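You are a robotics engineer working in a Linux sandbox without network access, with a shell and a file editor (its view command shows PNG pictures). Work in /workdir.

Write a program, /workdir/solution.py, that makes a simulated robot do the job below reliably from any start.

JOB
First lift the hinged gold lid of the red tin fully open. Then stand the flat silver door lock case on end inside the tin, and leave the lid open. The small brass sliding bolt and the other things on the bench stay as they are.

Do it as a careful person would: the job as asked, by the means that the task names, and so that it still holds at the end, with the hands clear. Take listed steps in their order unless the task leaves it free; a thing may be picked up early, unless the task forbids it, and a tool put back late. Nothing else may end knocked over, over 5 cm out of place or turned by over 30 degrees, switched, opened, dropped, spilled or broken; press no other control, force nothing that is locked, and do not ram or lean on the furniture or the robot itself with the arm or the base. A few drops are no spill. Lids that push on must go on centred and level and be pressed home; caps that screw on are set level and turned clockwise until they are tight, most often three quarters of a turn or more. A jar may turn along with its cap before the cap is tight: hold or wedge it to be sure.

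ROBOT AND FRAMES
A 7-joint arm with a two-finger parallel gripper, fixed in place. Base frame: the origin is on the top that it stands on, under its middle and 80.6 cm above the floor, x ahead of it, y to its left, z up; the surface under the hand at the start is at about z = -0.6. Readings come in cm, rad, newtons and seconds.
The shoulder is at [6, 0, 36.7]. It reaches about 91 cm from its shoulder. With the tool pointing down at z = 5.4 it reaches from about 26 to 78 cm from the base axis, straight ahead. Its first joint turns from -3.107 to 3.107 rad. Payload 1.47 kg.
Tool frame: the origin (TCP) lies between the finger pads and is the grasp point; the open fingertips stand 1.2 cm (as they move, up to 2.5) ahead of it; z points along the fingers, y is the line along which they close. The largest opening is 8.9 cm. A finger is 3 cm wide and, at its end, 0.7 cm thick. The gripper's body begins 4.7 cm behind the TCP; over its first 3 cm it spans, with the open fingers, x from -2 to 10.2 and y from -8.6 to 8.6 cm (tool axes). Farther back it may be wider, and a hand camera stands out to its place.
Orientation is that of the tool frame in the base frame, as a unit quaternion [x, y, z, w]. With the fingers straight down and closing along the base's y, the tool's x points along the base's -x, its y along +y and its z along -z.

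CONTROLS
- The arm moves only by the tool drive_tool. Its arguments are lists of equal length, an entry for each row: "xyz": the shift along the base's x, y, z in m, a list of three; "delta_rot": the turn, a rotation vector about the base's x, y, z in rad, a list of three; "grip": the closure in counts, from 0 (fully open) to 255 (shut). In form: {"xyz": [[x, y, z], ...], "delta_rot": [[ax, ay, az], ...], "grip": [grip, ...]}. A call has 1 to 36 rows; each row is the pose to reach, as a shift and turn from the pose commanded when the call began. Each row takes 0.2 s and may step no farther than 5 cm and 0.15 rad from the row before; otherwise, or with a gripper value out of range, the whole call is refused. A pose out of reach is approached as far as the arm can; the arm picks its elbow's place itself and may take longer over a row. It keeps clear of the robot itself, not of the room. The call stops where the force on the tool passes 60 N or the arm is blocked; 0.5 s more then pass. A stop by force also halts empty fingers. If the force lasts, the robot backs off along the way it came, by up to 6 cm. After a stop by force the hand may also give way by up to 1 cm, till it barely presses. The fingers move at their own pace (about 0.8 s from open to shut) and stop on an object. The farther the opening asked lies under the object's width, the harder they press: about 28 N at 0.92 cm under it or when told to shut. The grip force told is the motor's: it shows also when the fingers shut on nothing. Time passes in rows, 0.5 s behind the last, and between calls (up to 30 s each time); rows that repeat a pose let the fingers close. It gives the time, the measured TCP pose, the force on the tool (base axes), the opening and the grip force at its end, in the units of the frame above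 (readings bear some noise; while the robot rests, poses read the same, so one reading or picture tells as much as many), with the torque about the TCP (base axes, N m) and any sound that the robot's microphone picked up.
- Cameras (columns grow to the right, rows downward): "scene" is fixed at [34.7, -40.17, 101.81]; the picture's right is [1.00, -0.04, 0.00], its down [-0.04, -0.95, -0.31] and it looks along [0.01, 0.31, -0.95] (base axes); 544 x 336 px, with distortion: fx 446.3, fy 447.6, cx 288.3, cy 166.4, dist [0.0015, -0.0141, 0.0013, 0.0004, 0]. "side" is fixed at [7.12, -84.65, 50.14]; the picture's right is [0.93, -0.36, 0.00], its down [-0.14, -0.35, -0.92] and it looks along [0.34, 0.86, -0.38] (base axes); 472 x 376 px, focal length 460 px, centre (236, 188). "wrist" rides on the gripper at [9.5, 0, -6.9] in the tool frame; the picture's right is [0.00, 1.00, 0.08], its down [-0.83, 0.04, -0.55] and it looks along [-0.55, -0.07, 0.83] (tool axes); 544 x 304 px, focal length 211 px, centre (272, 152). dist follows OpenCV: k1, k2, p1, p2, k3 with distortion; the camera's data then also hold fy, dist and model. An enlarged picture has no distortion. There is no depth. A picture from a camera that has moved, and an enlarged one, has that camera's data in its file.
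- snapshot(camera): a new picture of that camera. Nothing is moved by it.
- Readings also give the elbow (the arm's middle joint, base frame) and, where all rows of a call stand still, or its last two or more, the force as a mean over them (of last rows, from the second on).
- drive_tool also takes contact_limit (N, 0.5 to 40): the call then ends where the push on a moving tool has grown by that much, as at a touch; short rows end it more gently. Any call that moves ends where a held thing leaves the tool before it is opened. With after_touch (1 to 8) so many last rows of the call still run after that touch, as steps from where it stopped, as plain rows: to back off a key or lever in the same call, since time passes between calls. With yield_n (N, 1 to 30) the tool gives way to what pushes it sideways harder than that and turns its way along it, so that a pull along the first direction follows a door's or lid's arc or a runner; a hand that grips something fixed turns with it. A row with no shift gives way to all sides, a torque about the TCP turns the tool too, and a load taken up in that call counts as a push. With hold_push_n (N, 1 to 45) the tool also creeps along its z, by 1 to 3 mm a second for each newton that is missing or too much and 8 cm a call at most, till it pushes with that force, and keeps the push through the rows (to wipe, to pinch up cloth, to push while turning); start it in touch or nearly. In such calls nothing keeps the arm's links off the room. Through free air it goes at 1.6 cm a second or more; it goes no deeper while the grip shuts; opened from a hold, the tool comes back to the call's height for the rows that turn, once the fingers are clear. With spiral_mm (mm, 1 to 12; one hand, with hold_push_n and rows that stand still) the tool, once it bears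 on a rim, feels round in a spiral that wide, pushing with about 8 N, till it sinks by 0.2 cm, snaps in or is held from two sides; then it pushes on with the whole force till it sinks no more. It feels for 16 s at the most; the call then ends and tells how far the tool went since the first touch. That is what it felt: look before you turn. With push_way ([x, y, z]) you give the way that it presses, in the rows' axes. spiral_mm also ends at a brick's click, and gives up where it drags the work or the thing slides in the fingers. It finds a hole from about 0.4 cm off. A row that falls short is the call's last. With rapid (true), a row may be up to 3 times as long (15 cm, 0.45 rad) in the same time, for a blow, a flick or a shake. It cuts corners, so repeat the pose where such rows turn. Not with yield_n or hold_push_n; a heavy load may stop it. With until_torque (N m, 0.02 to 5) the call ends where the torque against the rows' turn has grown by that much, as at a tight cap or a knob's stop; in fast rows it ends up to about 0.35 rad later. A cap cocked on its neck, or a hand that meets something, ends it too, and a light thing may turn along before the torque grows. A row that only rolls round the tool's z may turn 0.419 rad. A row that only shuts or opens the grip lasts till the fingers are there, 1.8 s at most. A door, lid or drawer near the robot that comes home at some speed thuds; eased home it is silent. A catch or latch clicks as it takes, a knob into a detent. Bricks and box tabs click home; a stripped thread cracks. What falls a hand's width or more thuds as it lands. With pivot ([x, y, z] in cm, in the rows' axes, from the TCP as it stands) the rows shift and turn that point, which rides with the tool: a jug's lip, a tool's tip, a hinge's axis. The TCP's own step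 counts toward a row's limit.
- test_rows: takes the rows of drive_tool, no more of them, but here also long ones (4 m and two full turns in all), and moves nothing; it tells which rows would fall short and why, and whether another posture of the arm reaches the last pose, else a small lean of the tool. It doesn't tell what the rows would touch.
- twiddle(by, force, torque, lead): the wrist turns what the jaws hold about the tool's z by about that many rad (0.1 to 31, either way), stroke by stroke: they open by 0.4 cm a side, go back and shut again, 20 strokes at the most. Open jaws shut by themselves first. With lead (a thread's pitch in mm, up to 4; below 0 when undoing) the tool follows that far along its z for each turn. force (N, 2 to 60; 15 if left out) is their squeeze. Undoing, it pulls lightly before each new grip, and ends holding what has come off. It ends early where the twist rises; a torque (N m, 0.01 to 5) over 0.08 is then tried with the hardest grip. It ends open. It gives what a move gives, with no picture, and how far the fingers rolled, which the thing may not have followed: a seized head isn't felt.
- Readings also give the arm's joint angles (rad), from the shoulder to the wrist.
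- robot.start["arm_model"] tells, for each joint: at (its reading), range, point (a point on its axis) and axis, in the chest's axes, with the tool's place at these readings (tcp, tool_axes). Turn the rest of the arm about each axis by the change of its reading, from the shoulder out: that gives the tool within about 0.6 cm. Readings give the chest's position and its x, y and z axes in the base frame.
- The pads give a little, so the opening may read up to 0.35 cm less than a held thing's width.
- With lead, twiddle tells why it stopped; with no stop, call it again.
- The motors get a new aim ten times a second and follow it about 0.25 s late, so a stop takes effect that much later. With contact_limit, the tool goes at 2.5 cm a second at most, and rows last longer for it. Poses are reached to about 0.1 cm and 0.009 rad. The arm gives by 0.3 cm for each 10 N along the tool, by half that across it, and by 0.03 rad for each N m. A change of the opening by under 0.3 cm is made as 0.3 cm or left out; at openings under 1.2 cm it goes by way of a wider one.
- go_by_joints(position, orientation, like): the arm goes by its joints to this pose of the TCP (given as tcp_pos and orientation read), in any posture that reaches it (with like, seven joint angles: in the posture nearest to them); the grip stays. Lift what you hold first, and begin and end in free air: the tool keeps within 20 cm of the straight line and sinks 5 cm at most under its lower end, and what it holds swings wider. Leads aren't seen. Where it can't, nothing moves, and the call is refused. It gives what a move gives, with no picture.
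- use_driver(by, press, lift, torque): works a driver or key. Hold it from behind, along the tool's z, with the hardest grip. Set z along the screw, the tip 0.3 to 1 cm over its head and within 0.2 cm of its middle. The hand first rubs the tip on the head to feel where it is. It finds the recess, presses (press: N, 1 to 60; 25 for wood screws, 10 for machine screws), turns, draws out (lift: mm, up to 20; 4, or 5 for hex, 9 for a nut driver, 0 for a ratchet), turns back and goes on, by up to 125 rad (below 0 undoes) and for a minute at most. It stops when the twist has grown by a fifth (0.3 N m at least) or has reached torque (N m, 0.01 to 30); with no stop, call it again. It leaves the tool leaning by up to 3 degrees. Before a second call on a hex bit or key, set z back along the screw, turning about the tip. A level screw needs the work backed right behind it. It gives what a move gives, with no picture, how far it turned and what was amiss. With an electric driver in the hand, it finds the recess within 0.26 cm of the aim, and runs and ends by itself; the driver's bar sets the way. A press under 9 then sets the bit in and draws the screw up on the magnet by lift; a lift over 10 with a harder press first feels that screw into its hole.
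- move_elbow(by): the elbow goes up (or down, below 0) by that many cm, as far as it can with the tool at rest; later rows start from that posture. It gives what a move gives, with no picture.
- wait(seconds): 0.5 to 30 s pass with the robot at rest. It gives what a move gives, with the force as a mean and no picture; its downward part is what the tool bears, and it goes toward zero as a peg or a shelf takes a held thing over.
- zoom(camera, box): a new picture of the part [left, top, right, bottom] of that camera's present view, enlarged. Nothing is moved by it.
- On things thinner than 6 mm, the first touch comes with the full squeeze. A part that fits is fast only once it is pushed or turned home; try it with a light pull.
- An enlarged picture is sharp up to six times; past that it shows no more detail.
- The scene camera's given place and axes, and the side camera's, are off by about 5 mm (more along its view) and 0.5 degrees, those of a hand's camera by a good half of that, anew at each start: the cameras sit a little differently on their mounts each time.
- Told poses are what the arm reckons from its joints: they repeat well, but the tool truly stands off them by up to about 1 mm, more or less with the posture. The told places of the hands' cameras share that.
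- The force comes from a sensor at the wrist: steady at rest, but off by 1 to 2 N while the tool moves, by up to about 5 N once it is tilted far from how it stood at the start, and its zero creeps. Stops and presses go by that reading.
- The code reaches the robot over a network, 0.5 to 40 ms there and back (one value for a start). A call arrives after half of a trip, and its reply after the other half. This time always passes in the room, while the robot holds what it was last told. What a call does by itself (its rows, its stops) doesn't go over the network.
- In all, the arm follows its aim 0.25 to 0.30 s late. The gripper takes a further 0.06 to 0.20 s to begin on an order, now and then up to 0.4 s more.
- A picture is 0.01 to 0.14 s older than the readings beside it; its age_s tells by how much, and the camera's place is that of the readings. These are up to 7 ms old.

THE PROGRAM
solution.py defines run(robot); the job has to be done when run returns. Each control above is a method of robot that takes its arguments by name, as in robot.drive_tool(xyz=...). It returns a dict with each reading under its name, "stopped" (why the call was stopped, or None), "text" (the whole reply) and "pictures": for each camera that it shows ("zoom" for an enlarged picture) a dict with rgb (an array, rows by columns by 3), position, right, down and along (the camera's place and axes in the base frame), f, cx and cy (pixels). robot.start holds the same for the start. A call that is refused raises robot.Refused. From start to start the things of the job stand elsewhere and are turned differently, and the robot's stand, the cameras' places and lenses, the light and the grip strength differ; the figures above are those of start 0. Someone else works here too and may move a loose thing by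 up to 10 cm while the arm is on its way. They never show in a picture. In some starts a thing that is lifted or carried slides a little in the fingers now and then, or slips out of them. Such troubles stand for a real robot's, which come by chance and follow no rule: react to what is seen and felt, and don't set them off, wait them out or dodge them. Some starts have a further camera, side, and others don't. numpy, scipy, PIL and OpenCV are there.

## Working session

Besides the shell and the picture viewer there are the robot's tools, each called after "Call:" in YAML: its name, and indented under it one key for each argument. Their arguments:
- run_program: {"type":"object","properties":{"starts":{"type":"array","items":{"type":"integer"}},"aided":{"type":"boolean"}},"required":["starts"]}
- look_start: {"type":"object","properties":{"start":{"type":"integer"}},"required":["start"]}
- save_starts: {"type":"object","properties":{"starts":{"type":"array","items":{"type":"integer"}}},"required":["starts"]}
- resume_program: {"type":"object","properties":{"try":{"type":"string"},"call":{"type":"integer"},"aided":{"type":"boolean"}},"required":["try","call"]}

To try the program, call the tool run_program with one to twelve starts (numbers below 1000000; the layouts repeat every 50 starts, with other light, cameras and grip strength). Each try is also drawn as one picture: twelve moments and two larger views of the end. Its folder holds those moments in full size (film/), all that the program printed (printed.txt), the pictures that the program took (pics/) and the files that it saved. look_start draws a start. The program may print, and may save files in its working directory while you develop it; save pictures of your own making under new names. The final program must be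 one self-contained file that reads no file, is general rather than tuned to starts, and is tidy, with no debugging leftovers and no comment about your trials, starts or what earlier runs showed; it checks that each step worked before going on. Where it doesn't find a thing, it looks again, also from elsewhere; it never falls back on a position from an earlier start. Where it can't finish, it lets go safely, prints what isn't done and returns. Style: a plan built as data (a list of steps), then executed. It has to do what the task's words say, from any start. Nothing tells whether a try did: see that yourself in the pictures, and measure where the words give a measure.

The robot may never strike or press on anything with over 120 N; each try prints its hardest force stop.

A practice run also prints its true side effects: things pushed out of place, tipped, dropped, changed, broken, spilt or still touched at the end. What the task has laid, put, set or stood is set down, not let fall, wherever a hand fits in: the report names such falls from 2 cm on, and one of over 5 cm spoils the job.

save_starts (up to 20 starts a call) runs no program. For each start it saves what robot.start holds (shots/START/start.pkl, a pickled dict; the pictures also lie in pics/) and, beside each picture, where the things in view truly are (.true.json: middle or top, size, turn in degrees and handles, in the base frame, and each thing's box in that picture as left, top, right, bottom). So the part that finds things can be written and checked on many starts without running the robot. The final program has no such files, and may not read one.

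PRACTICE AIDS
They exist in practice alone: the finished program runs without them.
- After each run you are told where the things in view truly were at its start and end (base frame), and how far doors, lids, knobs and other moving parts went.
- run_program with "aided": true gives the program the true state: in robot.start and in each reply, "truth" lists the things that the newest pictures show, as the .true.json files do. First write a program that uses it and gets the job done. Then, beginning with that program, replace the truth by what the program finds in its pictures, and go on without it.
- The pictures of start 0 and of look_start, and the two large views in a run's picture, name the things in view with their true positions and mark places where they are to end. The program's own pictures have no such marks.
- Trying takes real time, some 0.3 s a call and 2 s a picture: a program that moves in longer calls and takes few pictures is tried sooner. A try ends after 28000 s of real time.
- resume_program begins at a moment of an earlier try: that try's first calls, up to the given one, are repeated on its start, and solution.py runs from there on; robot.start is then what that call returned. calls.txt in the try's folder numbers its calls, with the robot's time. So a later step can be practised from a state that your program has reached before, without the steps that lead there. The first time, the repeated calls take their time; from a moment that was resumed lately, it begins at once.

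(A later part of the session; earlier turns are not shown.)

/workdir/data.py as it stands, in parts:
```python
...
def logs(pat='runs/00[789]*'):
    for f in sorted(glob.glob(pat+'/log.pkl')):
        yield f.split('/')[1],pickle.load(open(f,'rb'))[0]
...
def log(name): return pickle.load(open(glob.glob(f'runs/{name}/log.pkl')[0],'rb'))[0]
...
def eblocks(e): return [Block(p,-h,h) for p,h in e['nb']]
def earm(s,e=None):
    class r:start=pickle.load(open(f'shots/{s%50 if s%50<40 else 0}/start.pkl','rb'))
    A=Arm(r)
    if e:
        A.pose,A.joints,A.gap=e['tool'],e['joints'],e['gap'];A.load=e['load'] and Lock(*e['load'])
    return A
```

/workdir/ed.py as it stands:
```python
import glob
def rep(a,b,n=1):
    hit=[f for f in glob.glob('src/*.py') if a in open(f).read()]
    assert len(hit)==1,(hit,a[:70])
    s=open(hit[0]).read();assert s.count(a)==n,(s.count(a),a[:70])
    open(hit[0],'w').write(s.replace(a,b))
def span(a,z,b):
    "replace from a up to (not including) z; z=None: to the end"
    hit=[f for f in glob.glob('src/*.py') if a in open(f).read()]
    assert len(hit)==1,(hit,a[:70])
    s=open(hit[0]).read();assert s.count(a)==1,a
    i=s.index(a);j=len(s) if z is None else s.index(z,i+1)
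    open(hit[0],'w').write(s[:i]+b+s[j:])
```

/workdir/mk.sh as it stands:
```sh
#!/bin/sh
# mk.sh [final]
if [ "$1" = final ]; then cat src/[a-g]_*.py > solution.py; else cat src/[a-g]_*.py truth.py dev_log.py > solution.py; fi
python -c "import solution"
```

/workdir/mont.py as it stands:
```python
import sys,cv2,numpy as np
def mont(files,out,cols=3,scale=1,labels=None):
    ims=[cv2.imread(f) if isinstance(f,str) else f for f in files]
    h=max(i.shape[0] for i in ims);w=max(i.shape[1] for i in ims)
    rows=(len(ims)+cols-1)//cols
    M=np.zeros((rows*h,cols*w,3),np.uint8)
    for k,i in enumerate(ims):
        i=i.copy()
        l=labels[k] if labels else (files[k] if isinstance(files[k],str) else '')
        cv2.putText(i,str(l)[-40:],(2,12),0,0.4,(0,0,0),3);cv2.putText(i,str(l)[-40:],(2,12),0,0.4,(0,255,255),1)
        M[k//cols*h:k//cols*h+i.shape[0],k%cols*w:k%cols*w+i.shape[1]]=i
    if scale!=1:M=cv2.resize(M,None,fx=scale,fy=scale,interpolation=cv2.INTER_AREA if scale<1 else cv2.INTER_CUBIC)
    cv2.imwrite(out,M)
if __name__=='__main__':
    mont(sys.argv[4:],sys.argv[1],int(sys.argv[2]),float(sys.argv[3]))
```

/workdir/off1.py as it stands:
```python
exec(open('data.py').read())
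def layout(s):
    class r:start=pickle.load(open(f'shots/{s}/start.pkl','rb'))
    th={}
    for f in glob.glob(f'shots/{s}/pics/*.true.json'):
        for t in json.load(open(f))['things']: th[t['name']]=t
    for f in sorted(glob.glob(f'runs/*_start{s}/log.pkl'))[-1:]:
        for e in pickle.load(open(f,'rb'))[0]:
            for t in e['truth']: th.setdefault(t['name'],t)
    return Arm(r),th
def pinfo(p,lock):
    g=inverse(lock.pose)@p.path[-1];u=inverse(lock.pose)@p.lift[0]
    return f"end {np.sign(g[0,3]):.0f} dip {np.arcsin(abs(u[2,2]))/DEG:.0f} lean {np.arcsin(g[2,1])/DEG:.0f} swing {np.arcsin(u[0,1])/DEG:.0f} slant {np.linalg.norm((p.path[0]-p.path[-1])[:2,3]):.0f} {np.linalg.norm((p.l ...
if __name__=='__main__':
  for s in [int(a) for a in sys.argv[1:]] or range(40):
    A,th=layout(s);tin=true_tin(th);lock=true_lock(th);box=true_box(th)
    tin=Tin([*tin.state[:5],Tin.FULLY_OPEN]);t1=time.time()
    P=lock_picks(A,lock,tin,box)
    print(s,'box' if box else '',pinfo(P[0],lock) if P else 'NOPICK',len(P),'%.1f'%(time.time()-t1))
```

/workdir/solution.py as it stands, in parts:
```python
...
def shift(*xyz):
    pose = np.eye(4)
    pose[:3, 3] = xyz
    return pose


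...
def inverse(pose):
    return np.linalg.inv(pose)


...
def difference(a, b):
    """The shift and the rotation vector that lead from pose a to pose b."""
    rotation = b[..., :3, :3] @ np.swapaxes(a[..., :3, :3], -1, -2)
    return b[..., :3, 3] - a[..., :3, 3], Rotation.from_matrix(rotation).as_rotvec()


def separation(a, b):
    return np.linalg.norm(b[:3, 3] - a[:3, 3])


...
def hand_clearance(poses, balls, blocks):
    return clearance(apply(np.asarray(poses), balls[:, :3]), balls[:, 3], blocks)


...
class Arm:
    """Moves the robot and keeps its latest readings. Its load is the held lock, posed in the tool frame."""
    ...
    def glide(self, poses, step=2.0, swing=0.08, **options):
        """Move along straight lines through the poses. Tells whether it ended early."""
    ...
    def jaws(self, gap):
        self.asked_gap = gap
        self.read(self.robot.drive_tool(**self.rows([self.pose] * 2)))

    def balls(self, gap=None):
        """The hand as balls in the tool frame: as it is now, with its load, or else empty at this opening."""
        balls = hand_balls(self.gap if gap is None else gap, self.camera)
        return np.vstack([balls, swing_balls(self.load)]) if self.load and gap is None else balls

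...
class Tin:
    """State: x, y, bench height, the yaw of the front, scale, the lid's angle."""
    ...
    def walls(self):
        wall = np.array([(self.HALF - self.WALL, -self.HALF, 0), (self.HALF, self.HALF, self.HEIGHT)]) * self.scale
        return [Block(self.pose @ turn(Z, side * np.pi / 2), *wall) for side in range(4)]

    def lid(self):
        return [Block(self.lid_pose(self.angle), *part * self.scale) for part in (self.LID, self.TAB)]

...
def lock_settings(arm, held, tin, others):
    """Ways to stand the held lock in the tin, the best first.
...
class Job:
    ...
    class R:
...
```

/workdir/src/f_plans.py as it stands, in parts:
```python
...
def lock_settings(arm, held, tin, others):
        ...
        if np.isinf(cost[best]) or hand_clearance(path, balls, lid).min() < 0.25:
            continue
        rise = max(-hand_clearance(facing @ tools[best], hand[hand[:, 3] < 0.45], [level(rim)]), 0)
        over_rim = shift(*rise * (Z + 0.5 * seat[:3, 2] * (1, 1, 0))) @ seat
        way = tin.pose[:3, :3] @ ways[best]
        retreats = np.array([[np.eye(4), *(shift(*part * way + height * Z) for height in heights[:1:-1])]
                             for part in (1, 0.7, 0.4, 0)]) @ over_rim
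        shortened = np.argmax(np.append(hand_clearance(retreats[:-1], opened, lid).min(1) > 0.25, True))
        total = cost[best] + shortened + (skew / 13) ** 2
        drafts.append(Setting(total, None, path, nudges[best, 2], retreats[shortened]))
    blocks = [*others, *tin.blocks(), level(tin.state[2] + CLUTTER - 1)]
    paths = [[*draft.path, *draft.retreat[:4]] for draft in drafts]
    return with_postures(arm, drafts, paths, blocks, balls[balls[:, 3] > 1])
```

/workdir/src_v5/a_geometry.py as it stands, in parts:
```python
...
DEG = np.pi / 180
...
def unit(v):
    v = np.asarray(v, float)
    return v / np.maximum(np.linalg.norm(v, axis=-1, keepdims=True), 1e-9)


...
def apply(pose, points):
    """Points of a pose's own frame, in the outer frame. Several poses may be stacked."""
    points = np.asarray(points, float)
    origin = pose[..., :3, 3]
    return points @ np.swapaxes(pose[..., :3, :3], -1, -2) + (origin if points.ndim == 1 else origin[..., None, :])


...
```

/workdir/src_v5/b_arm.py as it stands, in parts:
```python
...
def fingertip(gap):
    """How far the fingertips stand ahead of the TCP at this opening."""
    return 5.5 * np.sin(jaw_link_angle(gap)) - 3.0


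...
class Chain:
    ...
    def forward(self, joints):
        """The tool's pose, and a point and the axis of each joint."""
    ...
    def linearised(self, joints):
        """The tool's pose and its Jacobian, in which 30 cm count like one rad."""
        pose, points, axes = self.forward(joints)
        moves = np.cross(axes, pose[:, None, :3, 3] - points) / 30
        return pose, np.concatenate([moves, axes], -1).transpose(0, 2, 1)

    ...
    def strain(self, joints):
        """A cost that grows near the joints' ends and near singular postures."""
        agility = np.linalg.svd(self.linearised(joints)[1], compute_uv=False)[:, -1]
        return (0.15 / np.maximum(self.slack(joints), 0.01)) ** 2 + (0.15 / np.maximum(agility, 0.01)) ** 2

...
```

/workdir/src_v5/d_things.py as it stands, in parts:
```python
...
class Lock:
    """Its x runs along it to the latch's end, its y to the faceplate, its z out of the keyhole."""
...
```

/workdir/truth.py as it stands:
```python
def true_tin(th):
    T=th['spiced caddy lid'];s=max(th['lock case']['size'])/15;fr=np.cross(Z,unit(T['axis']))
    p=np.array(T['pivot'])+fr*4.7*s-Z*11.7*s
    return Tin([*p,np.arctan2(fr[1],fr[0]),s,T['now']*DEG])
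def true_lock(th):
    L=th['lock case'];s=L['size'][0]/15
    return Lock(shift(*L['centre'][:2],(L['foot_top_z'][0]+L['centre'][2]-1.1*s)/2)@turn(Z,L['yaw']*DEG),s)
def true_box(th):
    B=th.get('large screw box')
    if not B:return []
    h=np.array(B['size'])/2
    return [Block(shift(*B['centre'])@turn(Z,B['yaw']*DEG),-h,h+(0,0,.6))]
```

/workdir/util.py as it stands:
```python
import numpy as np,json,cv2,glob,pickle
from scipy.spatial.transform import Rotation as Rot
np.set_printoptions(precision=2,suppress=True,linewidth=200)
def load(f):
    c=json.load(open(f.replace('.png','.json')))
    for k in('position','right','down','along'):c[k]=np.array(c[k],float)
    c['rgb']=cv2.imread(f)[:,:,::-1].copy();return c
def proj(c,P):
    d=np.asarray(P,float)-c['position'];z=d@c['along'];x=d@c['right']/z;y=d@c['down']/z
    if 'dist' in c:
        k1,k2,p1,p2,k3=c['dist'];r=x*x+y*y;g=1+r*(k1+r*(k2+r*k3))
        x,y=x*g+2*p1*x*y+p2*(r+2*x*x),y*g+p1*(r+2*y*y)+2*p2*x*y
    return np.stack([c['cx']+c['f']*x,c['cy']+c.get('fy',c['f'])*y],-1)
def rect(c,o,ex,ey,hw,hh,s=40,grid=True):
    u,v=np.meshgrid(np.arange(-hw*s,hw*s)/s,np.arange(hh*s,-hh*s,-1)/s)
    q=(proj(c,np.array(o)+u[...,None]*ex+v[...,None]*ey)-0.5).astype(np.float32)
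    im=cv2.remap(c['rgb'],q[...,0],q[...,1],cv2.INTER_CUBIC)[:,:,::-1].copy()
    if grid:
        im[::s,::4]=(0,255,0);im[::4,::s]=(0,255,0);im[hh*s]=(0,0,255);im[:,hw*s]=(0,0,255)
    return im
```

View /workdir/m.png

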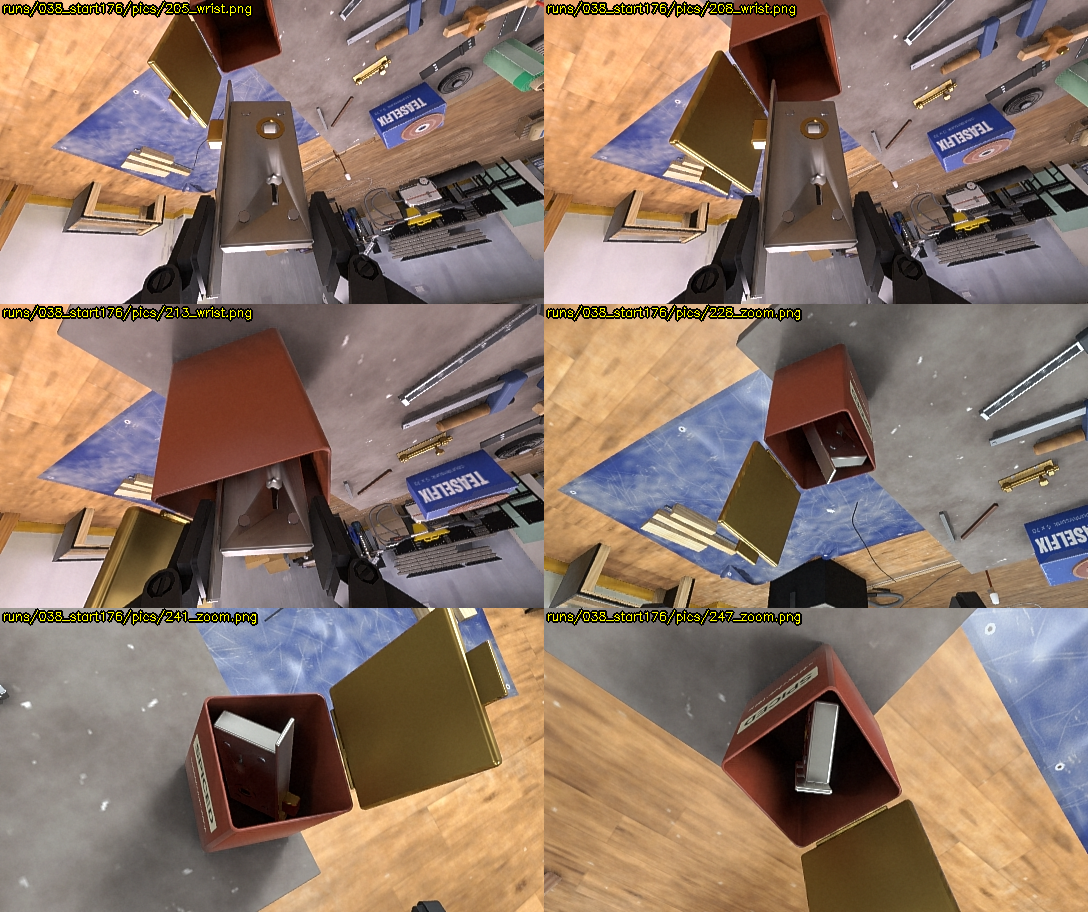

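```bash
cd /workdir && cat > replay.py <<'E'
# replay.py RUN log-index : writes a solution.py that replays the release in small steps (resume after the floor touch)
exec(open('data.py').read())
l=log(sys.argv[1]);e=l[int(sys.argv[2])];A=earm(int(sys.argv[1].split('start')[1]),e);tin=Tin(e['tin'])
S=lock_settings(A,A.load,tin,eblocks(e))
s=min(S,key=lambda s:separation(s.path[-2],e['tool'])+10*np.linalg.norm(difference(s.path[-2],e['tool'])[1]))
for t in S[:6]:print('c%.1f'%t.cost,(inverse(tin.pose)@t.path[-1]@A.load.pose)[:3,1],t.joints,t is s)
print(separation(s.path[-2],e['tool']),'retreat',(s.retreat-s.path[-1])[:,:3,3])
for g in(.5,1):
  P=np.array([s.path[-1],*s.retreat]);print('lid',hand_clearance(P,A.balls(A.load.width+g),tin.lid()),'walls',hand_clearance(P,A.balls(A.load.width+g),tin.walls()))
src=''.join(open(f).read() for f in sorted(glob.glob('src/[a-b]_*.py')))
open('solution.py','w').write(src+f'''
def run(robot):
    np.set_printoptions(precision=1,suppress=True)
    class A(Arm):
        def __init__(s,robot):s.robot=robot;s.asked_gap=0;s.load=None;s.read(robot.start)
        def read(s,r):s.f=np.array(r['contact_force']);return Arm.read(s,r)
    arm=A(robot);R=np.array({s.retreat.tolist()})
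    def see(n):
        t={{t['name']:t for t in robot.snapshot(camera='wrist')['truth']}}
        print(n,arm.pose[:3,3],arm.f,[(t[k]['centre'],t[k]['yaw']) for k in('spiced tea caddy','lock case') if k in t])
    see('seat');arm.jaws(arm.gap+.5);see('open')
    o,e,*away=shift(0,0,max(arm.pose[2,3]-R[0,2,3],0))@R
    arm.glide([o],.2);see('rim');arm.jaws(arm.asked_gap+.5);see('open');arm.glide([e],.08);see('eased')
    for p in away:arm.glide([p],1);see('away')
''')
E
python replay.py 038_start176 31
```

```text
c4.1 [-0.95  0.27 -0.13] [-1.22  0.59 -0.05  1.19 -2.61 -1.4  -1.4 ] True
c3.6 [-0.95  0.27 -0.13] [-1.21  0.03  0.    1.94  0.53  1.2   1.7 ] False
c3.7 [ 0.27  0.95 -0.16] [-0.87  0.09  0.03  1.79  2.9  -0.81  0.83] False
c4.6 [-0.14  0.98 -0.1 ] [-0.4   0.14 -0.69  1.75 -2.9  -0.81 -0.07] False
c4.1 [-0.95  0.27 -0.13] [-0.53  0.04 -0.69  1.93  0.56  1.22  1.68] False
c4.1 [-0.95  0.27 -0.13] [-1.89  0.04  0.69  1.94  0.51  1.19  1.72] False
0.15704909775686834 retreat [[ 0.22  0.07  0.97]
 [ 0.1   1.78  0.97]
 [ 0.1   1.78  1.97]
 [ 0.1   1.78  4.97]
 [ 0.1   1.78  7.97]
 [ 0.1   1.78 10.97]
 [ 0.1   1.78 15.96]]
lid [0.68 0.73 1.66 1.9  2.68 4.46 5.57 8.05] walls [ 0.37  1.08  1.04  1.99  4.45  7.28 10.2  15.12]
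lid [0.62 0.71 1.65 1.87 2.67 4.44 5.38 7.91] walls [ 0.25  1.11  1.27  2.01  4.46  7.31 10.24 15.17]
```

Call:
resume_program:
  try: "038_start176"
  call: 176
  aided: true

```text
start 176: the program ran to its end; ended at 287 s after 19 calls; force stops 0; side effects: none; picture: runs/039_start176/film.png
truly, at the start (base frame, cm): spiced caddy lid middle [34.8, -40.6, 13.5], turned to 17.1 degrees (shut 0.0, open 105.0); lock case middle [62.6, -3.3, 0.3], turned -12.0 degrees; inside of the spiced caddy top [34.7, -40.4, -0.6], turned -161.0 degrees; gauge fence middle [36.3, 10.4, 1.2], slid to 0.0 (shut 0.0, open 7.7); blue clamp jaw middle [37.7, -4.9, 0.1], slid to -3.32 (shut -3.3, open 10.4); sliding clamp middle [37.7, -6.8, 0.1], turned -55.0 degrees; grinding disc middle [62.0, 13.8, 8.9], turned -27.0 degrees; pencil gauge middle [35.0, 12.9, 1.1], turned -63.0 degrees; bolt knob middle [48.7, -6.2, 0.4], slid to -0.0 (shut 0.0, open 2.8); barrel bolt middle [49.0, -6.5, 0.0], turned -45.0 degrees; strap hinge leaf middle [47.4, 13.8, -0.7], turned to -0.0 degrees (shut 0.0, open 175.0); strap hinge middle [42.0, 17.7, -0.7], turned -36.0 degrees; digital caliper middle [27.8, -16.0, -0.3], turned -32.0 degrees; large screw box middle [63.1, 11.9, 3.9], turned -49.0 degrees; caliper jaw middle [23.3, -11.6, -0.1], slid to -0.0 (shut 0.0, open 11.0); masking film roll middle [43.9, 30.5, 6.1], turned -44.0 degrees
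truly, at the end (base frame, cm): spiced caddy lid middle [38.0, -48.4, 16.5], turned to 104.8 degrees (shut 0.0, open 105.0); lock case middle [34.7, -42.1, 6.1], turned -103.0 degrees; inside of the spiced caddy top [34.8, -42.6, -0.6], turned -151.0 degrees; spiced tea caddy middle [34.8, -42.6, 5.3], turned -151.0 degrees; lock latch middle [34.1, -46.1, 4.7], slid to -0.0 (shut 0.0, open 1.2); digital caliper middle [27.8, -16.0, -0.3], turned -32.0 degrees; caliper jaw middle [23.3, -11.6, -0.1], slid to -0.0 (shut 0.0, open 11.0)
truly, parts that move: spiced caddy lid turns from 0 (shut) to 105 (open) degrees: 17.1 at the start, 17.1 to 105 on the way, 104.8 at the end; gauge fence slides from 0 (shut) to 77 (open) mm: 0 at the start, 0 to 0 on the way, 0 at the end; blue clamp jaw slides from -33 (shut) to 104 (open) mm: -33.2 at the start, -33.2 to -33.2 on the way, -33.2 at the end; bolt knob slides from 0 (shut) to 28 (open) mm: -0 at the start, -0 to -0 on the way, -0 at the end; strap hinge leaf turns from 0 (shut) to 175 (open) degrees: -0 at the start, -0 to -0 on the way, -0 at the end; caliper jaw slides from 0 (shut) to 110 (open) mm: -0 at the start, -0 to -0 on the way, -0 at the end; lock latch slides from 0 (shut) to 12 (open) mm: -0 at the start, -0 to -0 on the way, -0 at the end
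seat [ 33.  -40.9  13.8] [ 0.   0.  -2.7] [([34.9, -40.5, 5.3], -160.0), ([34.1, -40.1, 7.9], 96.0)]
open [ 33.  -40.9  13.8] [-0.3 -0.4  0.3] [([34.6, -43.7, 5.3], -151.0), ([34.6, -43.1, 6.1], -104.0)]
rim [ 33.  -40.8  14.4] [ 0.  -0.3  0. ] [([34.6, -43.7, 5.3], -151.0), ([34.6, -43.2, 6.1], -104.0)]
open [ 33.  -40.8  14.4] [0.  0.  0.1] [([34.6, -43.7, 5.3], -151.0), ([34.5, -43.2, 6.1], -104.0)]
eased [ 32.9 -39.1  14.5] [ 0.1 -0.5  0. ] [([34.8, -42.6, 5.3], -151.0), ([34.8, -42.0, 6.1], -104.0)]
away [ 32.9 -39.   15.5] [ 0.1  0.  -0.4] [([34.8, -42.6, 5.3], -151.0), ([34.7, -42.1, 6.1], -103.0)]
away [ 32.9 -39.1  18.5] [ 0.2  0.2 -0.2] [([34.8, -42.6, 5.3], -151.0), ([34.7, -42.1, 6.1], -103.0)]
away [ 32.9 -39.1  21.4] [ 0.   0.  -0.3] [([34.8, -42.6, 5.3], -151.0), ([34.7, -42.1, 6.1], -103.0)]
away [ 32.9 -39.1  24.5] [-0.1  0.2  0.1] [([34.8, -42.6, 5.3], -151.0), ([34.7, -42.1, 6.1], -103.0)]
away [ 32.9 -39.1  29.5] [0.  0.  0.2] [([34.8, -42.6, 5.3], -151.0), ([34.7, -42.1, 6.1], -103.0)]
```

```bash
cd /workdir
cat > off11.py <<'E'
exec(open('data.py').read())
for name,l in logs(sys.argv[1]):
    I=[i for i,e in enumerate(l) if e.get('step')=='stand_lock']
    if not I or I[-1]+2>=len(l) or 'spiced tea caddy' not in l[I[-1]]['th']:continue
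    a,b=l[I[-1]],l[I[-1]+2];tin=Tin(a['tin']);ta,tb=(e['th']['spiced tea caddy'] for e in(a,b))
    L=Lock(*a['load']);y=(inverse(tin.pose)@a['tool']@L.pose)[:3,1];fw=unit((a['tool']@L.pose)[:3,1]*(1,1,0))
    tips=apply(shift(0,0,-1)@a['tool'],[(x,s*L.width/2,fingertip(L.width)) for s in(-np.sign(L.pose[1,1]),np.sign(L.pose[1,1])) for x in(-1.5,1.5)])[:,2].reshape(2,2).min(1)-tin.state[2]-11.5*tin.scale
    drop=(a['th']['lock case']['centre'][2]-1-b['th']['lock case']['centre'][2])
    if drop>.7 or len(sys.argv)>2:print(name[:3],name[9:],'skew %.0f cant %.1f'%((np.arctan2(y[1],y[0])/DEG+45)%90-45,-np.arcsin(y[2])/DEG),'tips',tips.round(1),'drop %.1f'%drop,'tin fwd %.1f'%((np.array(tb['centre'])-ta['centre'])@fw),'yaw',tb['yaw']-ta['yaw'])
E
python off11.py 'runs/0[23]*'
```

```text
020 22 skew -7 cant 4.3 tips [-1.1 -1.4] drop 1.0 tin fwd -0.0 yaw 0.0
020 23 skew 0 cant 4.5 tips [-0.9 -1.3] drop 0.8 tin fwd -0.4 yaw 0.0
020 25 skew 8 cant 4.6 tips [-1.4 -1.8] drop 1.0 tin fwd -0.1 yaw -3.0
020 26 skew -7 cant 4.6 tips [-1.  -1.4] drop 1.1 tin fwd -0.0 yaw -1.0
020 29 skew -8 cant 7.0 tips [-1.2 -1.9] drop 1.0 tin fwd 0.2 yaw -1.0
026 32 skew 0 cant 6.3 tips [-1.  -1.5] drop 0.9 tin fwd -0.1 yaw 0.0
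026 36 skew -9 cant 7.8 tips [-0.9 -1.5] drop 0.9 tin fwd -0.3 yaw -1.0
029 77 skew 7 cant 5.8 tips [-0.2 -0.8] drop 0.8 tin fwd 0.2 yaw -1.0
032 15 skew -16 cant 7.6 tips [0.8 0.1] drop 2.0 tin fwd -0.1 yaw 2.0
033 27 skew 9 cant 3.3 tips [ 0.2 -0.1] drop 1.3 tin fwd 0.3 yaw 0.0
036 82 skew 1 cant 7.3 tips [-0.9 -1.5] drop 1.0 tin fwd -0.1 yaw -2.0
037 50 skew 1 cant 6.5 tips [-0.9 -1.4] drop 0.7 tin fwd 0.0 yaw -2.0
038 124 skew 0 cant 7.9 tips [-1.1 -1.8] drop 1.1 tin fwd 0.2 yaw -1.0
038 161 skew -8 cant 6.2 tips [-1.1 -1.6] drop 0.8 tin fwd 0.2 yaw -4.0
038 167 skew -0 cant 5.8 tips [-0.9 -1.5] drop 0.9 tin fwd 0.2 yaw -1.0
038 176 skew -16 cant 7.7 tips [-0.3 -1.1] drop 1.6 tin fwd 2.1 yaw 8.0
038 181 skew -1 cant 6.7 tips [-0.2 -0.8] drop 0.9 tin fwd 0.3 yaw -1.0
```

```bash
cd /workdir && python - <<'E'
from ed import *
rep('(skew / 13) ** 2','(skew / 10.5) ** 4')
E
./mk.sh; grep -c refused runs/0[23]*/dev.txt | grep -v ":0"; grep -h refused runs/0{2,30,31,32,33,36,37}*/dev.txt 2>/dev/null | cut -c60-170 | head -12; cat off2.py | cut -c1-260; python - <<'E'
exec(open('data.py').read())
A=earm(26)
J=np.array([[-0.57,-0.04,-0.02,2.49,0.45,0.23,0.82],[-0.49,0.01,-0.01,2.43,0.8,0.16,0.34],[-0.44,-0.04,-0.05,2.49,0.85,0.09,0.36],[-0.28,-0.01,-0.1,2.55,0.62,-0.16,-0.8],[-0.23,0.19,-0.02,2.42,0.98,-0.23,-0.2]])
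print(np.linalg.svd(A.chain.linearised(J)[1],compute_uv=False)[:,-1],A.chain.strain(J),A.chain.forward(J)[0][:,:3,3])
E
```

```text
runs/026_start36/dev.txt:1
runs/033_start28/dev.txt:1
runs/038_start176/dev.txt:9
 [-1.04  0.15 -0.09  2.4  -1.15 -0.42 -0.4 ] [-1.06 -0.02  0.01  2.36 -0.94 -0.02 -1.3 ]
 [ 0.41  0.57  0.01  2.45  0.9  -0.79 -0.13] [-0.02 -0.25  0.02  2.5   0.78 -0.03  0.27]
exec(open('off1.py').read().split("if __name__")[0])
def sinfo(st,h,tin):
    L=inverse(tin.pose)@st.path[-1]@h.pose;w=np.linalg.norm(way_to_wall(L[None],tin));cant=-np.arcsin(L[2,1])
    return 'c%.1f yaw %4.0f cant %2.0f lean %2.0f short %.1f ease %.1f'%(st.cost,np.arctan2(-L[0,1],L[1,1])/DEG,cant/DEG,(w/11.5/tin.scale-cant)/DEG,st.short,np.linalg.norm((st.retreat[1]-st.retreat[0])[:3,3])/w/1.15)
for s in [int(a) for a in sys.argv[1:]] or range(40):
    A,th=layout(s);tin=true_tin(th);lock=true_lock(th);box=true_box(th)
    tin=Tin([*tin.state[:5],Tin.FULLY_OPEN]);t=time.time()
    held=Lock(inverse(lock_grip(lock,-1,45*DEG)),lock.scale);o=[]
    for d in (0,60):
        h=moved_lock(np.array([0,0,0,0,-d*DEG,0]),held,shift(-1.1,0,fingertip(held.width)-.4))
        st=lock_settings(A,h,tin,box);o.append(sinfo(st[0],h,tin) if st else '  --')
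    print(s,'s%.2f'%tin.scale,' | '.join(o),'%.1fs'%(time.time()-t))
[0.16 0.13 0.1  0.   0.04] [  0.89   1.38   2.32 225.06  12.45] [[ 46.75 -28.2   25.94]
 [ 50.38 -27.17  26.88]
 [ 48.87 -27.4   27.55]
 [ 51.37 -25.27  28.38]
 [ 53.98 -23.45  23.4 ]]
```

```bash
cd /workdir && export OMP_NUM_THREADS=1; (python off2.py $(seq 0 19) > /tmp/a.txt & python off2.py $(seq 20 39) > /tmp/b.txt; wait); cat /tmp/a.txt /tmp/b.txt | python -c "
import sys,re
for l in sys.stdin:
    P=l.split('|');o=[]
    for p in P:
        m=re.search(r'c([\d.]+) yaw +(-?\d+) cant +(\d+) lean +(-?\d+) short ([\d.]+)',p)
        o.append('c%s k%d l%s s%s'%(m[1],(int(m[2])+45)%90-45,m[4],m[5]) if m else '--')
    print(l.split()[0],' / '.join(o),end=' | ')
"
```

```text
0 c2.9 k0 l0 s0.0 / c1.4 k0 l0 s0.0 | 1 c2.5 k0 l0 s0.0 / c2.3 k0 l-0 s0.0 | 2 c3.4 k-8 l0 s0.0 / c2.2 k0 l-0 s0.0 | 3 c3.6 k-8 l0 s0.0 / c2.1 k0 l0 s0.0 | 4 c3.6 k-8 l-0 s0.0 / c2.2 k0 l0 s0.0 | 5 c2.3 k-8 l-0 s0.0 / c3.1 k8 l-0 s0.0 | 6 c3.5 k-8 l-0 s0.0 / c2.3 k0 l-0 s0.0 | 7 c2.7 k0 l0 s0.0 / c2.7 k0 l-0 s0.0 | 8 c3.0 k0 l0 s0.0 / c2.0 k0 l-0 s0.0 | 9 c3.6 k-8 l-0 s0.0 / c1.9 k0 l-0 s0.0 | 10 c3.5 k-8 l0 s0.0 / c3.7 k0 l0 s0.0 | 11 c3.5 k-8 l-0 s0.0 / c2.4 k0 l0 s0.0 | 12 c3.3 k-8 l0 s0.0 / c2.3 k0 l-0 s0.0 | 13 c2.6 k0 l0 s0.0 / c2.3 k0 l-0 s0.0 | 14 c2.5 k0 l0 s0.0 / c2.3 k0 l-0 s0.0 | 15 c3.6 k-8 l0 s0.0 / c2.4 k8 l-0 s0.0 | 16 c2.8 k0 l0 s0.0 / c2.8 k0 l0 s0.0 | 17 c2.9 k0 l0 s0.0 / c1.9 k0 l0 s0.0 | 18 c3.4 k-8 l-0 s0.0 / c1.3 k0 l0 s0.0 | 19 c2.5 k0 l0 s0.0 / c2.1 k0 l-0 s0.0 | 20 c2.6 k0 l0 s0.0 / c2.3 k0 l-0 s0.0 | 21 c3.1 k0 l0 s0.0 / c2.0 k0 l-0 s0.0 | 22 c2.7 k0 l0 s0.0 / c3.6 k0 l-0 s0.0 | 23 c3.2 k0 l0 s0.0 / c1.6 k0 l0 s0.0 | 24 c6.2 k8 l-0 s0.0 / c2.1 k0 l0 s0.0 | 25 c3.3 k0 l0 s0.0 / c3.6 k0 l-0 s0.0 | 26 c3.6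 k-8 l0 s0.0 / c3.9 k-8 l-0 s0.0 | 27 c7.1 k8 l-0 s0.0 / -- | 28 c3.2 k0 l0 s0.0 / c2.4 k0 l0 s0.0 | 29 c2.3 k0 l-1 s0.0 / c2.5 k8 l-0 s0.0 | 30 c2.7 k0 l0 s0.0 / c2.7 k0 l-0 s0.0 | 31 c2.9 k0 l0 s0.0 / c2.5 k0 l-0 s0.0 | 32 c2.9 k0 l0 s0.0 / c2.4 k0 l-0 s0.0 | 33 c3.3 k-8 l-0 s0.0 / c1.3 k0 l0 s0.0 | 34 c6.9 k8 l1 s0.0 / c2.2 k-8 l0 s0.0 | 35 c2.7 k0 l0 s0.0 / c3.1 k0 l-0 s0.0 | 36 c3.6 k-8 l-0 s0.0 / c1.9 k0 l0 s0.0 | 37 c3.3 k-8 l-0 s0.0 / c6.2 k0 l-2 s0.0 | 38 c3.6 k-8 l0 s0.0 / c3.4 k8 l-0 s0.0 | 39 c3.6 k-8 l-0 s0.0 / c2.7 k0 l0 s0.0 | 
```

```bash
cd /workdir && ./mk.sh final && cp solution.py final_v1.py && wc -l solution.py && awk 'length>120' solution.py | wc -l && (python -m pyflakes solution.py 2>&1 | head); grep -n -i -E "truth|pickle|open\(|debug|trial|todo" solution.py | head
```

```text
1628 solution.py
0
python3.13: No module named pyflakes
1337:    def lid_is_open(self):
```

Call:
run_program:
  starts: [226,213,233]

```text
start 226: the program ran to its end; ended at 241 s after 158 calls; force stops 0; side effects: none; picture: runs/040_start226/film.png
truly, at the start (base frame, cm): spiced caddy lid middle [34.8, -40.6, 13.5], turned to 17.1 degrees (shut 0.0, open 105.0); lock case middle [62.6, -3.3, 0.3], turned -12.0 degrees
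truly, at the end (base frame, cm): spiced caddy lid middle [37.0, -46.9, 16.5], turned to 105.0 degrees (shut 0.0, open 105.0); lock case middle [35.0, -40.3, 6.7], turned -160.0 degrees; inside of the spiced caddy top [34.7, -40.6, -0.6], turned -160.0 degrees; lock latch middle [31.7, -41.8, 4.8], slid to 0.2 (shut 0.0, open 1.2); spiced tea caddy middle [34.7, -40.6, 5.3], turned -160.0 degrees; digital caliper middle [27.8, -16.0, -0.3], turned -32.0 degrees; caliper jaw middle [23.3, -11.6, -0.1], slid to -0.0 (shut 0.0, open 11.0); blue clamp jaw middle [37.7, -4.9, 0.1], slid to -3.32 (shut -3.3, open 10.4); bolt knob middle [48.7, -6.2, 0.4], slid to -0.0 (shut 0.0, open 2.8); barrel bolt middle [49.0, -6.5, 0.0], turned -45.0 degrees
truly, parts that move: spiced caddy lid turns from 0 (shut) to 105 (open) degrees: 17.1 at the start, 17.1 to 105 on the way, 105 at the end; bolt knob slides from 0 (shut) to 28 (open) mm: -0 at the start, -0 to -0 on the way, -0 at the end; blue clamp jaw slides from -33 (shut) to 104 (open) mm: -33.2 at the start, -33.2 to -33.2 on the way, -33.2 at the end; caliper jaw slides from 0 (shut) to 110 (open) mm: -0 at the start, -0 to -0 on the way, -0 at the end; gauge fence slides from 0 (shut) to 77 (open) mm: 0 at the start, 0 to 0 on the way, 0 at the end; lock latch slides from 0 (shut) to 12 (open) mm: -0 at the start, -0 to 2 on the way, 2 at the end; strap hinge leaf turns from 0 (shut) to 175 (open) degrees: -0 at the start, -0 to -0 on the way, -0 at the end
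Done: the lid is open and the lock case stands in the tin.

start 213: the program ran to its end; ended at 228 s after 152 calls; force stops 0; side effects: none; picture: runs/040_start213/film.png
truly, at the start (base frame, cm): spiced caddy lid middle [29.5, -35.7, 12.0], turned to 6.7 degrees (shut 0.0, open 105.0); lock case middle [69.2, -14.3, 0.5], turned -15.0 degrees; spiced tea caddy middle [29.6, -35.7, 5.2], turned -92.0 degrees; digital caliper middle [33.5, -19.8, -0.1], turned -52.0 degrees; blue clamp jaw middle [39.5, -10.4, 0.4], slid to -3.52 (shut -3.5, open 11.1); bolt knob middle [52.2, -14.5, 0.6], slid to -0.0 (shut 0.0, open 2.9); caliper jaw middle [30.7, -14.2, 0.1], slid to -0.0 (shut 0.0, open 11.0); sliding clamp middle [39.6, -12.4, 0.4], turned -52.0 degrees; barrel bolt middle [52.7, -14.6, 0.3], turned -18.0 degrees; gauge fence middle [42.4, -1.2, 1.6], slid to 0.0 (shut 0.0, open 8.6); pencil gauge middle [41.2, 1.8, 1.6], turned -69.0 degrees
truly, at the end (base frame, cm): spiced caddy lid middle [36.1, -36.3, 15.7], turned to 105.0 degrees (shut 0.0, open 105.0); lock case middle [29.9, -35.7, 6.5], turned -93.0 degrees; inside of the spiced caddy top [29.9, -36.0, -0.4], turned -93.0 degrees; spiced tea caddy middle [29.9, -36.0, 5.2], turned -93.0 degrees; lock latch middle [30.0, -39.1, 4.7], slid to 0.2 (shut 0.0, open 1.1); digital caliper middle [33.5, -19.8, -0.1], turned -52.0 degrees; caliper jaw middle [30.7, -14.2, 0.1], slid to -0.0 (shut 0.0, open 11.0); blue clamp jaw middle [39.5, -10.4, 0.4], slid to -3.52 (shut -3.5, open 11.1); sliding clamp middle [39.6, -12.4, 0.4], turned -52.0 degrees; bolt knob middle [52.2, -14.5, 0.6], slid to -0.0 (shut 0.0, open 2.9); barrel bolt middle [52.7, -14.6, 0.3], turned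 -18.0 degrees; gauge fence middle [42.4, -1.2, 1.6], slid to 0.0 (shut 0.0, open 8.6); top leg of the rule middle [17.3, -0.8, 0.5], turned to 0.0 degrees (shut 0.0, open 180.0); pencil gauge middle [41.2, 1.8, 1.6], turned -69.0 degrees
truly, parts that move: spiced caddy lid turns from 0 (shut) to 105 (open) degrees: 6.7 at the start, 6.7 to 105 on the way, 105 at the end; blue clamp jaw slides from -35 (shut) to 111 (open) mm: -35.2 at the start, -35.2 to -35.2 on the way, -35.2 at the end; bolt knob slides from 0 (shut) to 29 (open) mm: -0 at the start, -0 to -0 on the way, -0 at the end; caliper jaw slides from 0 (shut) to 110 (open) mm: -0 at the start, -0 to -0 on the way, -0 at the end; gauge fence slides from 0 (shut) to 86 (open) mm: 0 at the start, 0 to 0 on the way, 0 at the end; strap hinge leaf turns from 0 (shut) to 175 (open) degrees: -0 at the start, -0 to -0 on the way, -0 at the end; top leg of the rule turns from 0 (shut) to 180 (open) degrees: 0 at the start, 0 to 0 on the way, 0 at the end; red clamp jaw slides from -35 (shut) to 111 (open) mm: -35.2 at the start, -35.2 to -35.2 on the way, -35.2 at the end
Done: the lid is open and the lock case stands in the tin.

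start 233: the program ran to its end; ended at 222 s after 153 calls; force stops 0; side effects: none; picture: runs/040_start233/film.png
truly, at the start (base frame, cm): spiced caddy lid middle [10.2, -48.5, 12.0], turned to 11.9 degrees (shut 0.0, open 105.0); lock case middle [42.3, -47.8, 0.7], turned -65.0 degrees; blue clamp jaw middle [24.0, -26.8, 0.6], slid to -3.4 (shut -3.4, open 10.7); gauge fence middle [34.2, -23.3, 1.6], slid to 0.0 (shut 0.0, open 7.6); sliding clamp middle [22.9, -28.3, 0.6], turned -94.0 degrees; pencil gauge middle [33.4, -20.6, 1.6], turned -74.0 degrees; bolt knob middle [33.8, -39.6, 0.9], slid to -0.0 (shut 0.0, open 2.9); digital caliper middle [12.5, -29.4, 0.2], turned -86.0 degrees; caliper jaw middle [13.4, -23.2, 0.4], slid to -0.0 (shut 0.0, open 11.0); barrel bolt middle [33.4, -40.0, 0.5], turned -138.0 degrees; spiced tea caddy middle [10.2, -48.5, 5.1], turned -49.0 degrees; strap hinge middle [39.2, -17.1, -0.2], turned -45.0 degrees; strap hinge leaf middle [44.1, -22.0, -0.2], turned to -0.0 degrees (shut 0.0, open 175.0); grinding disc middle [56.8, -38.9, 9.6], turned -73.0 degrees; steel butt hinge leaf middle [38.8, -9.8, -0.2], turned to -0.0 degrees (shut 0.0, open 175.0); red clamp jaw middle [24.1, -3.8, 0.6], slid to -3.4 (shut -3.4, open 10.7)
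truly, at the end (base frame, cm): spiced caddy lid middle [14.6, -44.3, 15.1], turned to 105.0 degrees (shut 0.0, open 105.0); lock case middle [9.9, -48.1, 6.4], turned -49.0 degrees; inside of the spiced caddy top [10.2, -48.3, -0.1], turned -49.0 degrees; spiced tea caddy middle [10.2, -48.3, 5.1], turned -49.0 degrees; lock latch middle [12.2, -50.3, 4.7], slid to 0.2 (shut 0.0, open 1.0); digital caliper middle [12.5, -29.4, 0.2], turned -86.0 degrees; caliper jaw middle [13.4, -23.2, 0.4], slid to -0.0 (shut 0.0, open 11.0); blue clamp jaw middle [24.0, -26.8, 0.6], slid to -3.4 (shut -3.4, open 10.7); sliding clamp middle [22.9, -28.3, 0.6], turned -94.0 degrees; bolt knob middle [33.8, -39.6, 0.9], slid to -0.0 (shut 0.0, open 2.9); barrel bolt middle [33.4, -40.0, 0.5], turned -138.0 degrees; door spindle middle [38.1, -51.7, 0.1], turned -57.0 degrees; door spindle middle [36.9, -58.0, 0.1], turned -16.0 degrees; gauge fence middle [34.2, -23.3, 1.6], slid to 0.0 (shut 0.0, open 7.6)
truly, parts that move: spiced caddy lid turns from 0 (shut) to 105 (open) degrees: 11.9 at the start, 11.8 to 105 on the way, 105 at the end; blue clamp jaw slides from -34 (shut) to 107 (open) mm: -34 at the start, -34 to -34 on the way, -34 at the end; gauge fence slides from 0 (shut) to 76 (open) mm: 0 at the start, 0 to 0 on the way, 0 at the end; bolt knob slides from 0 (shut) to 29 (open) mm: -0 at the start, -0 to -0 on the way, -0 at the end; caliper jaw slides from 0 (shut) to 110 (open) mm: -0 at the start, -0 to -0 on the way, -0 at the end; strap hinge leaf turns from 0 (shut) to 175 (open) degrees: -0 at the start, -0 to -0 on the way, -0 at the end; steel butt hinge leaf turns from 0 (shut) to 175 (open) degrees: -0 at the start, -0 to -0 on the way, -0 at the end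; red clamp jaw slides from -34 (shut) to 107 (open) mm: -34 at the start, -34 to -34 on the way, -34 at the end
Done: the lid is open and the lock case stands in the tin.
```

```bash
cd /workdir && cmp solution.py final_v1.py && wc -l solution.py && ls runs | tail -5
```

```text
1628 solution.py
038_start188
039_start176
040_start213
040_start226
040_start233
```

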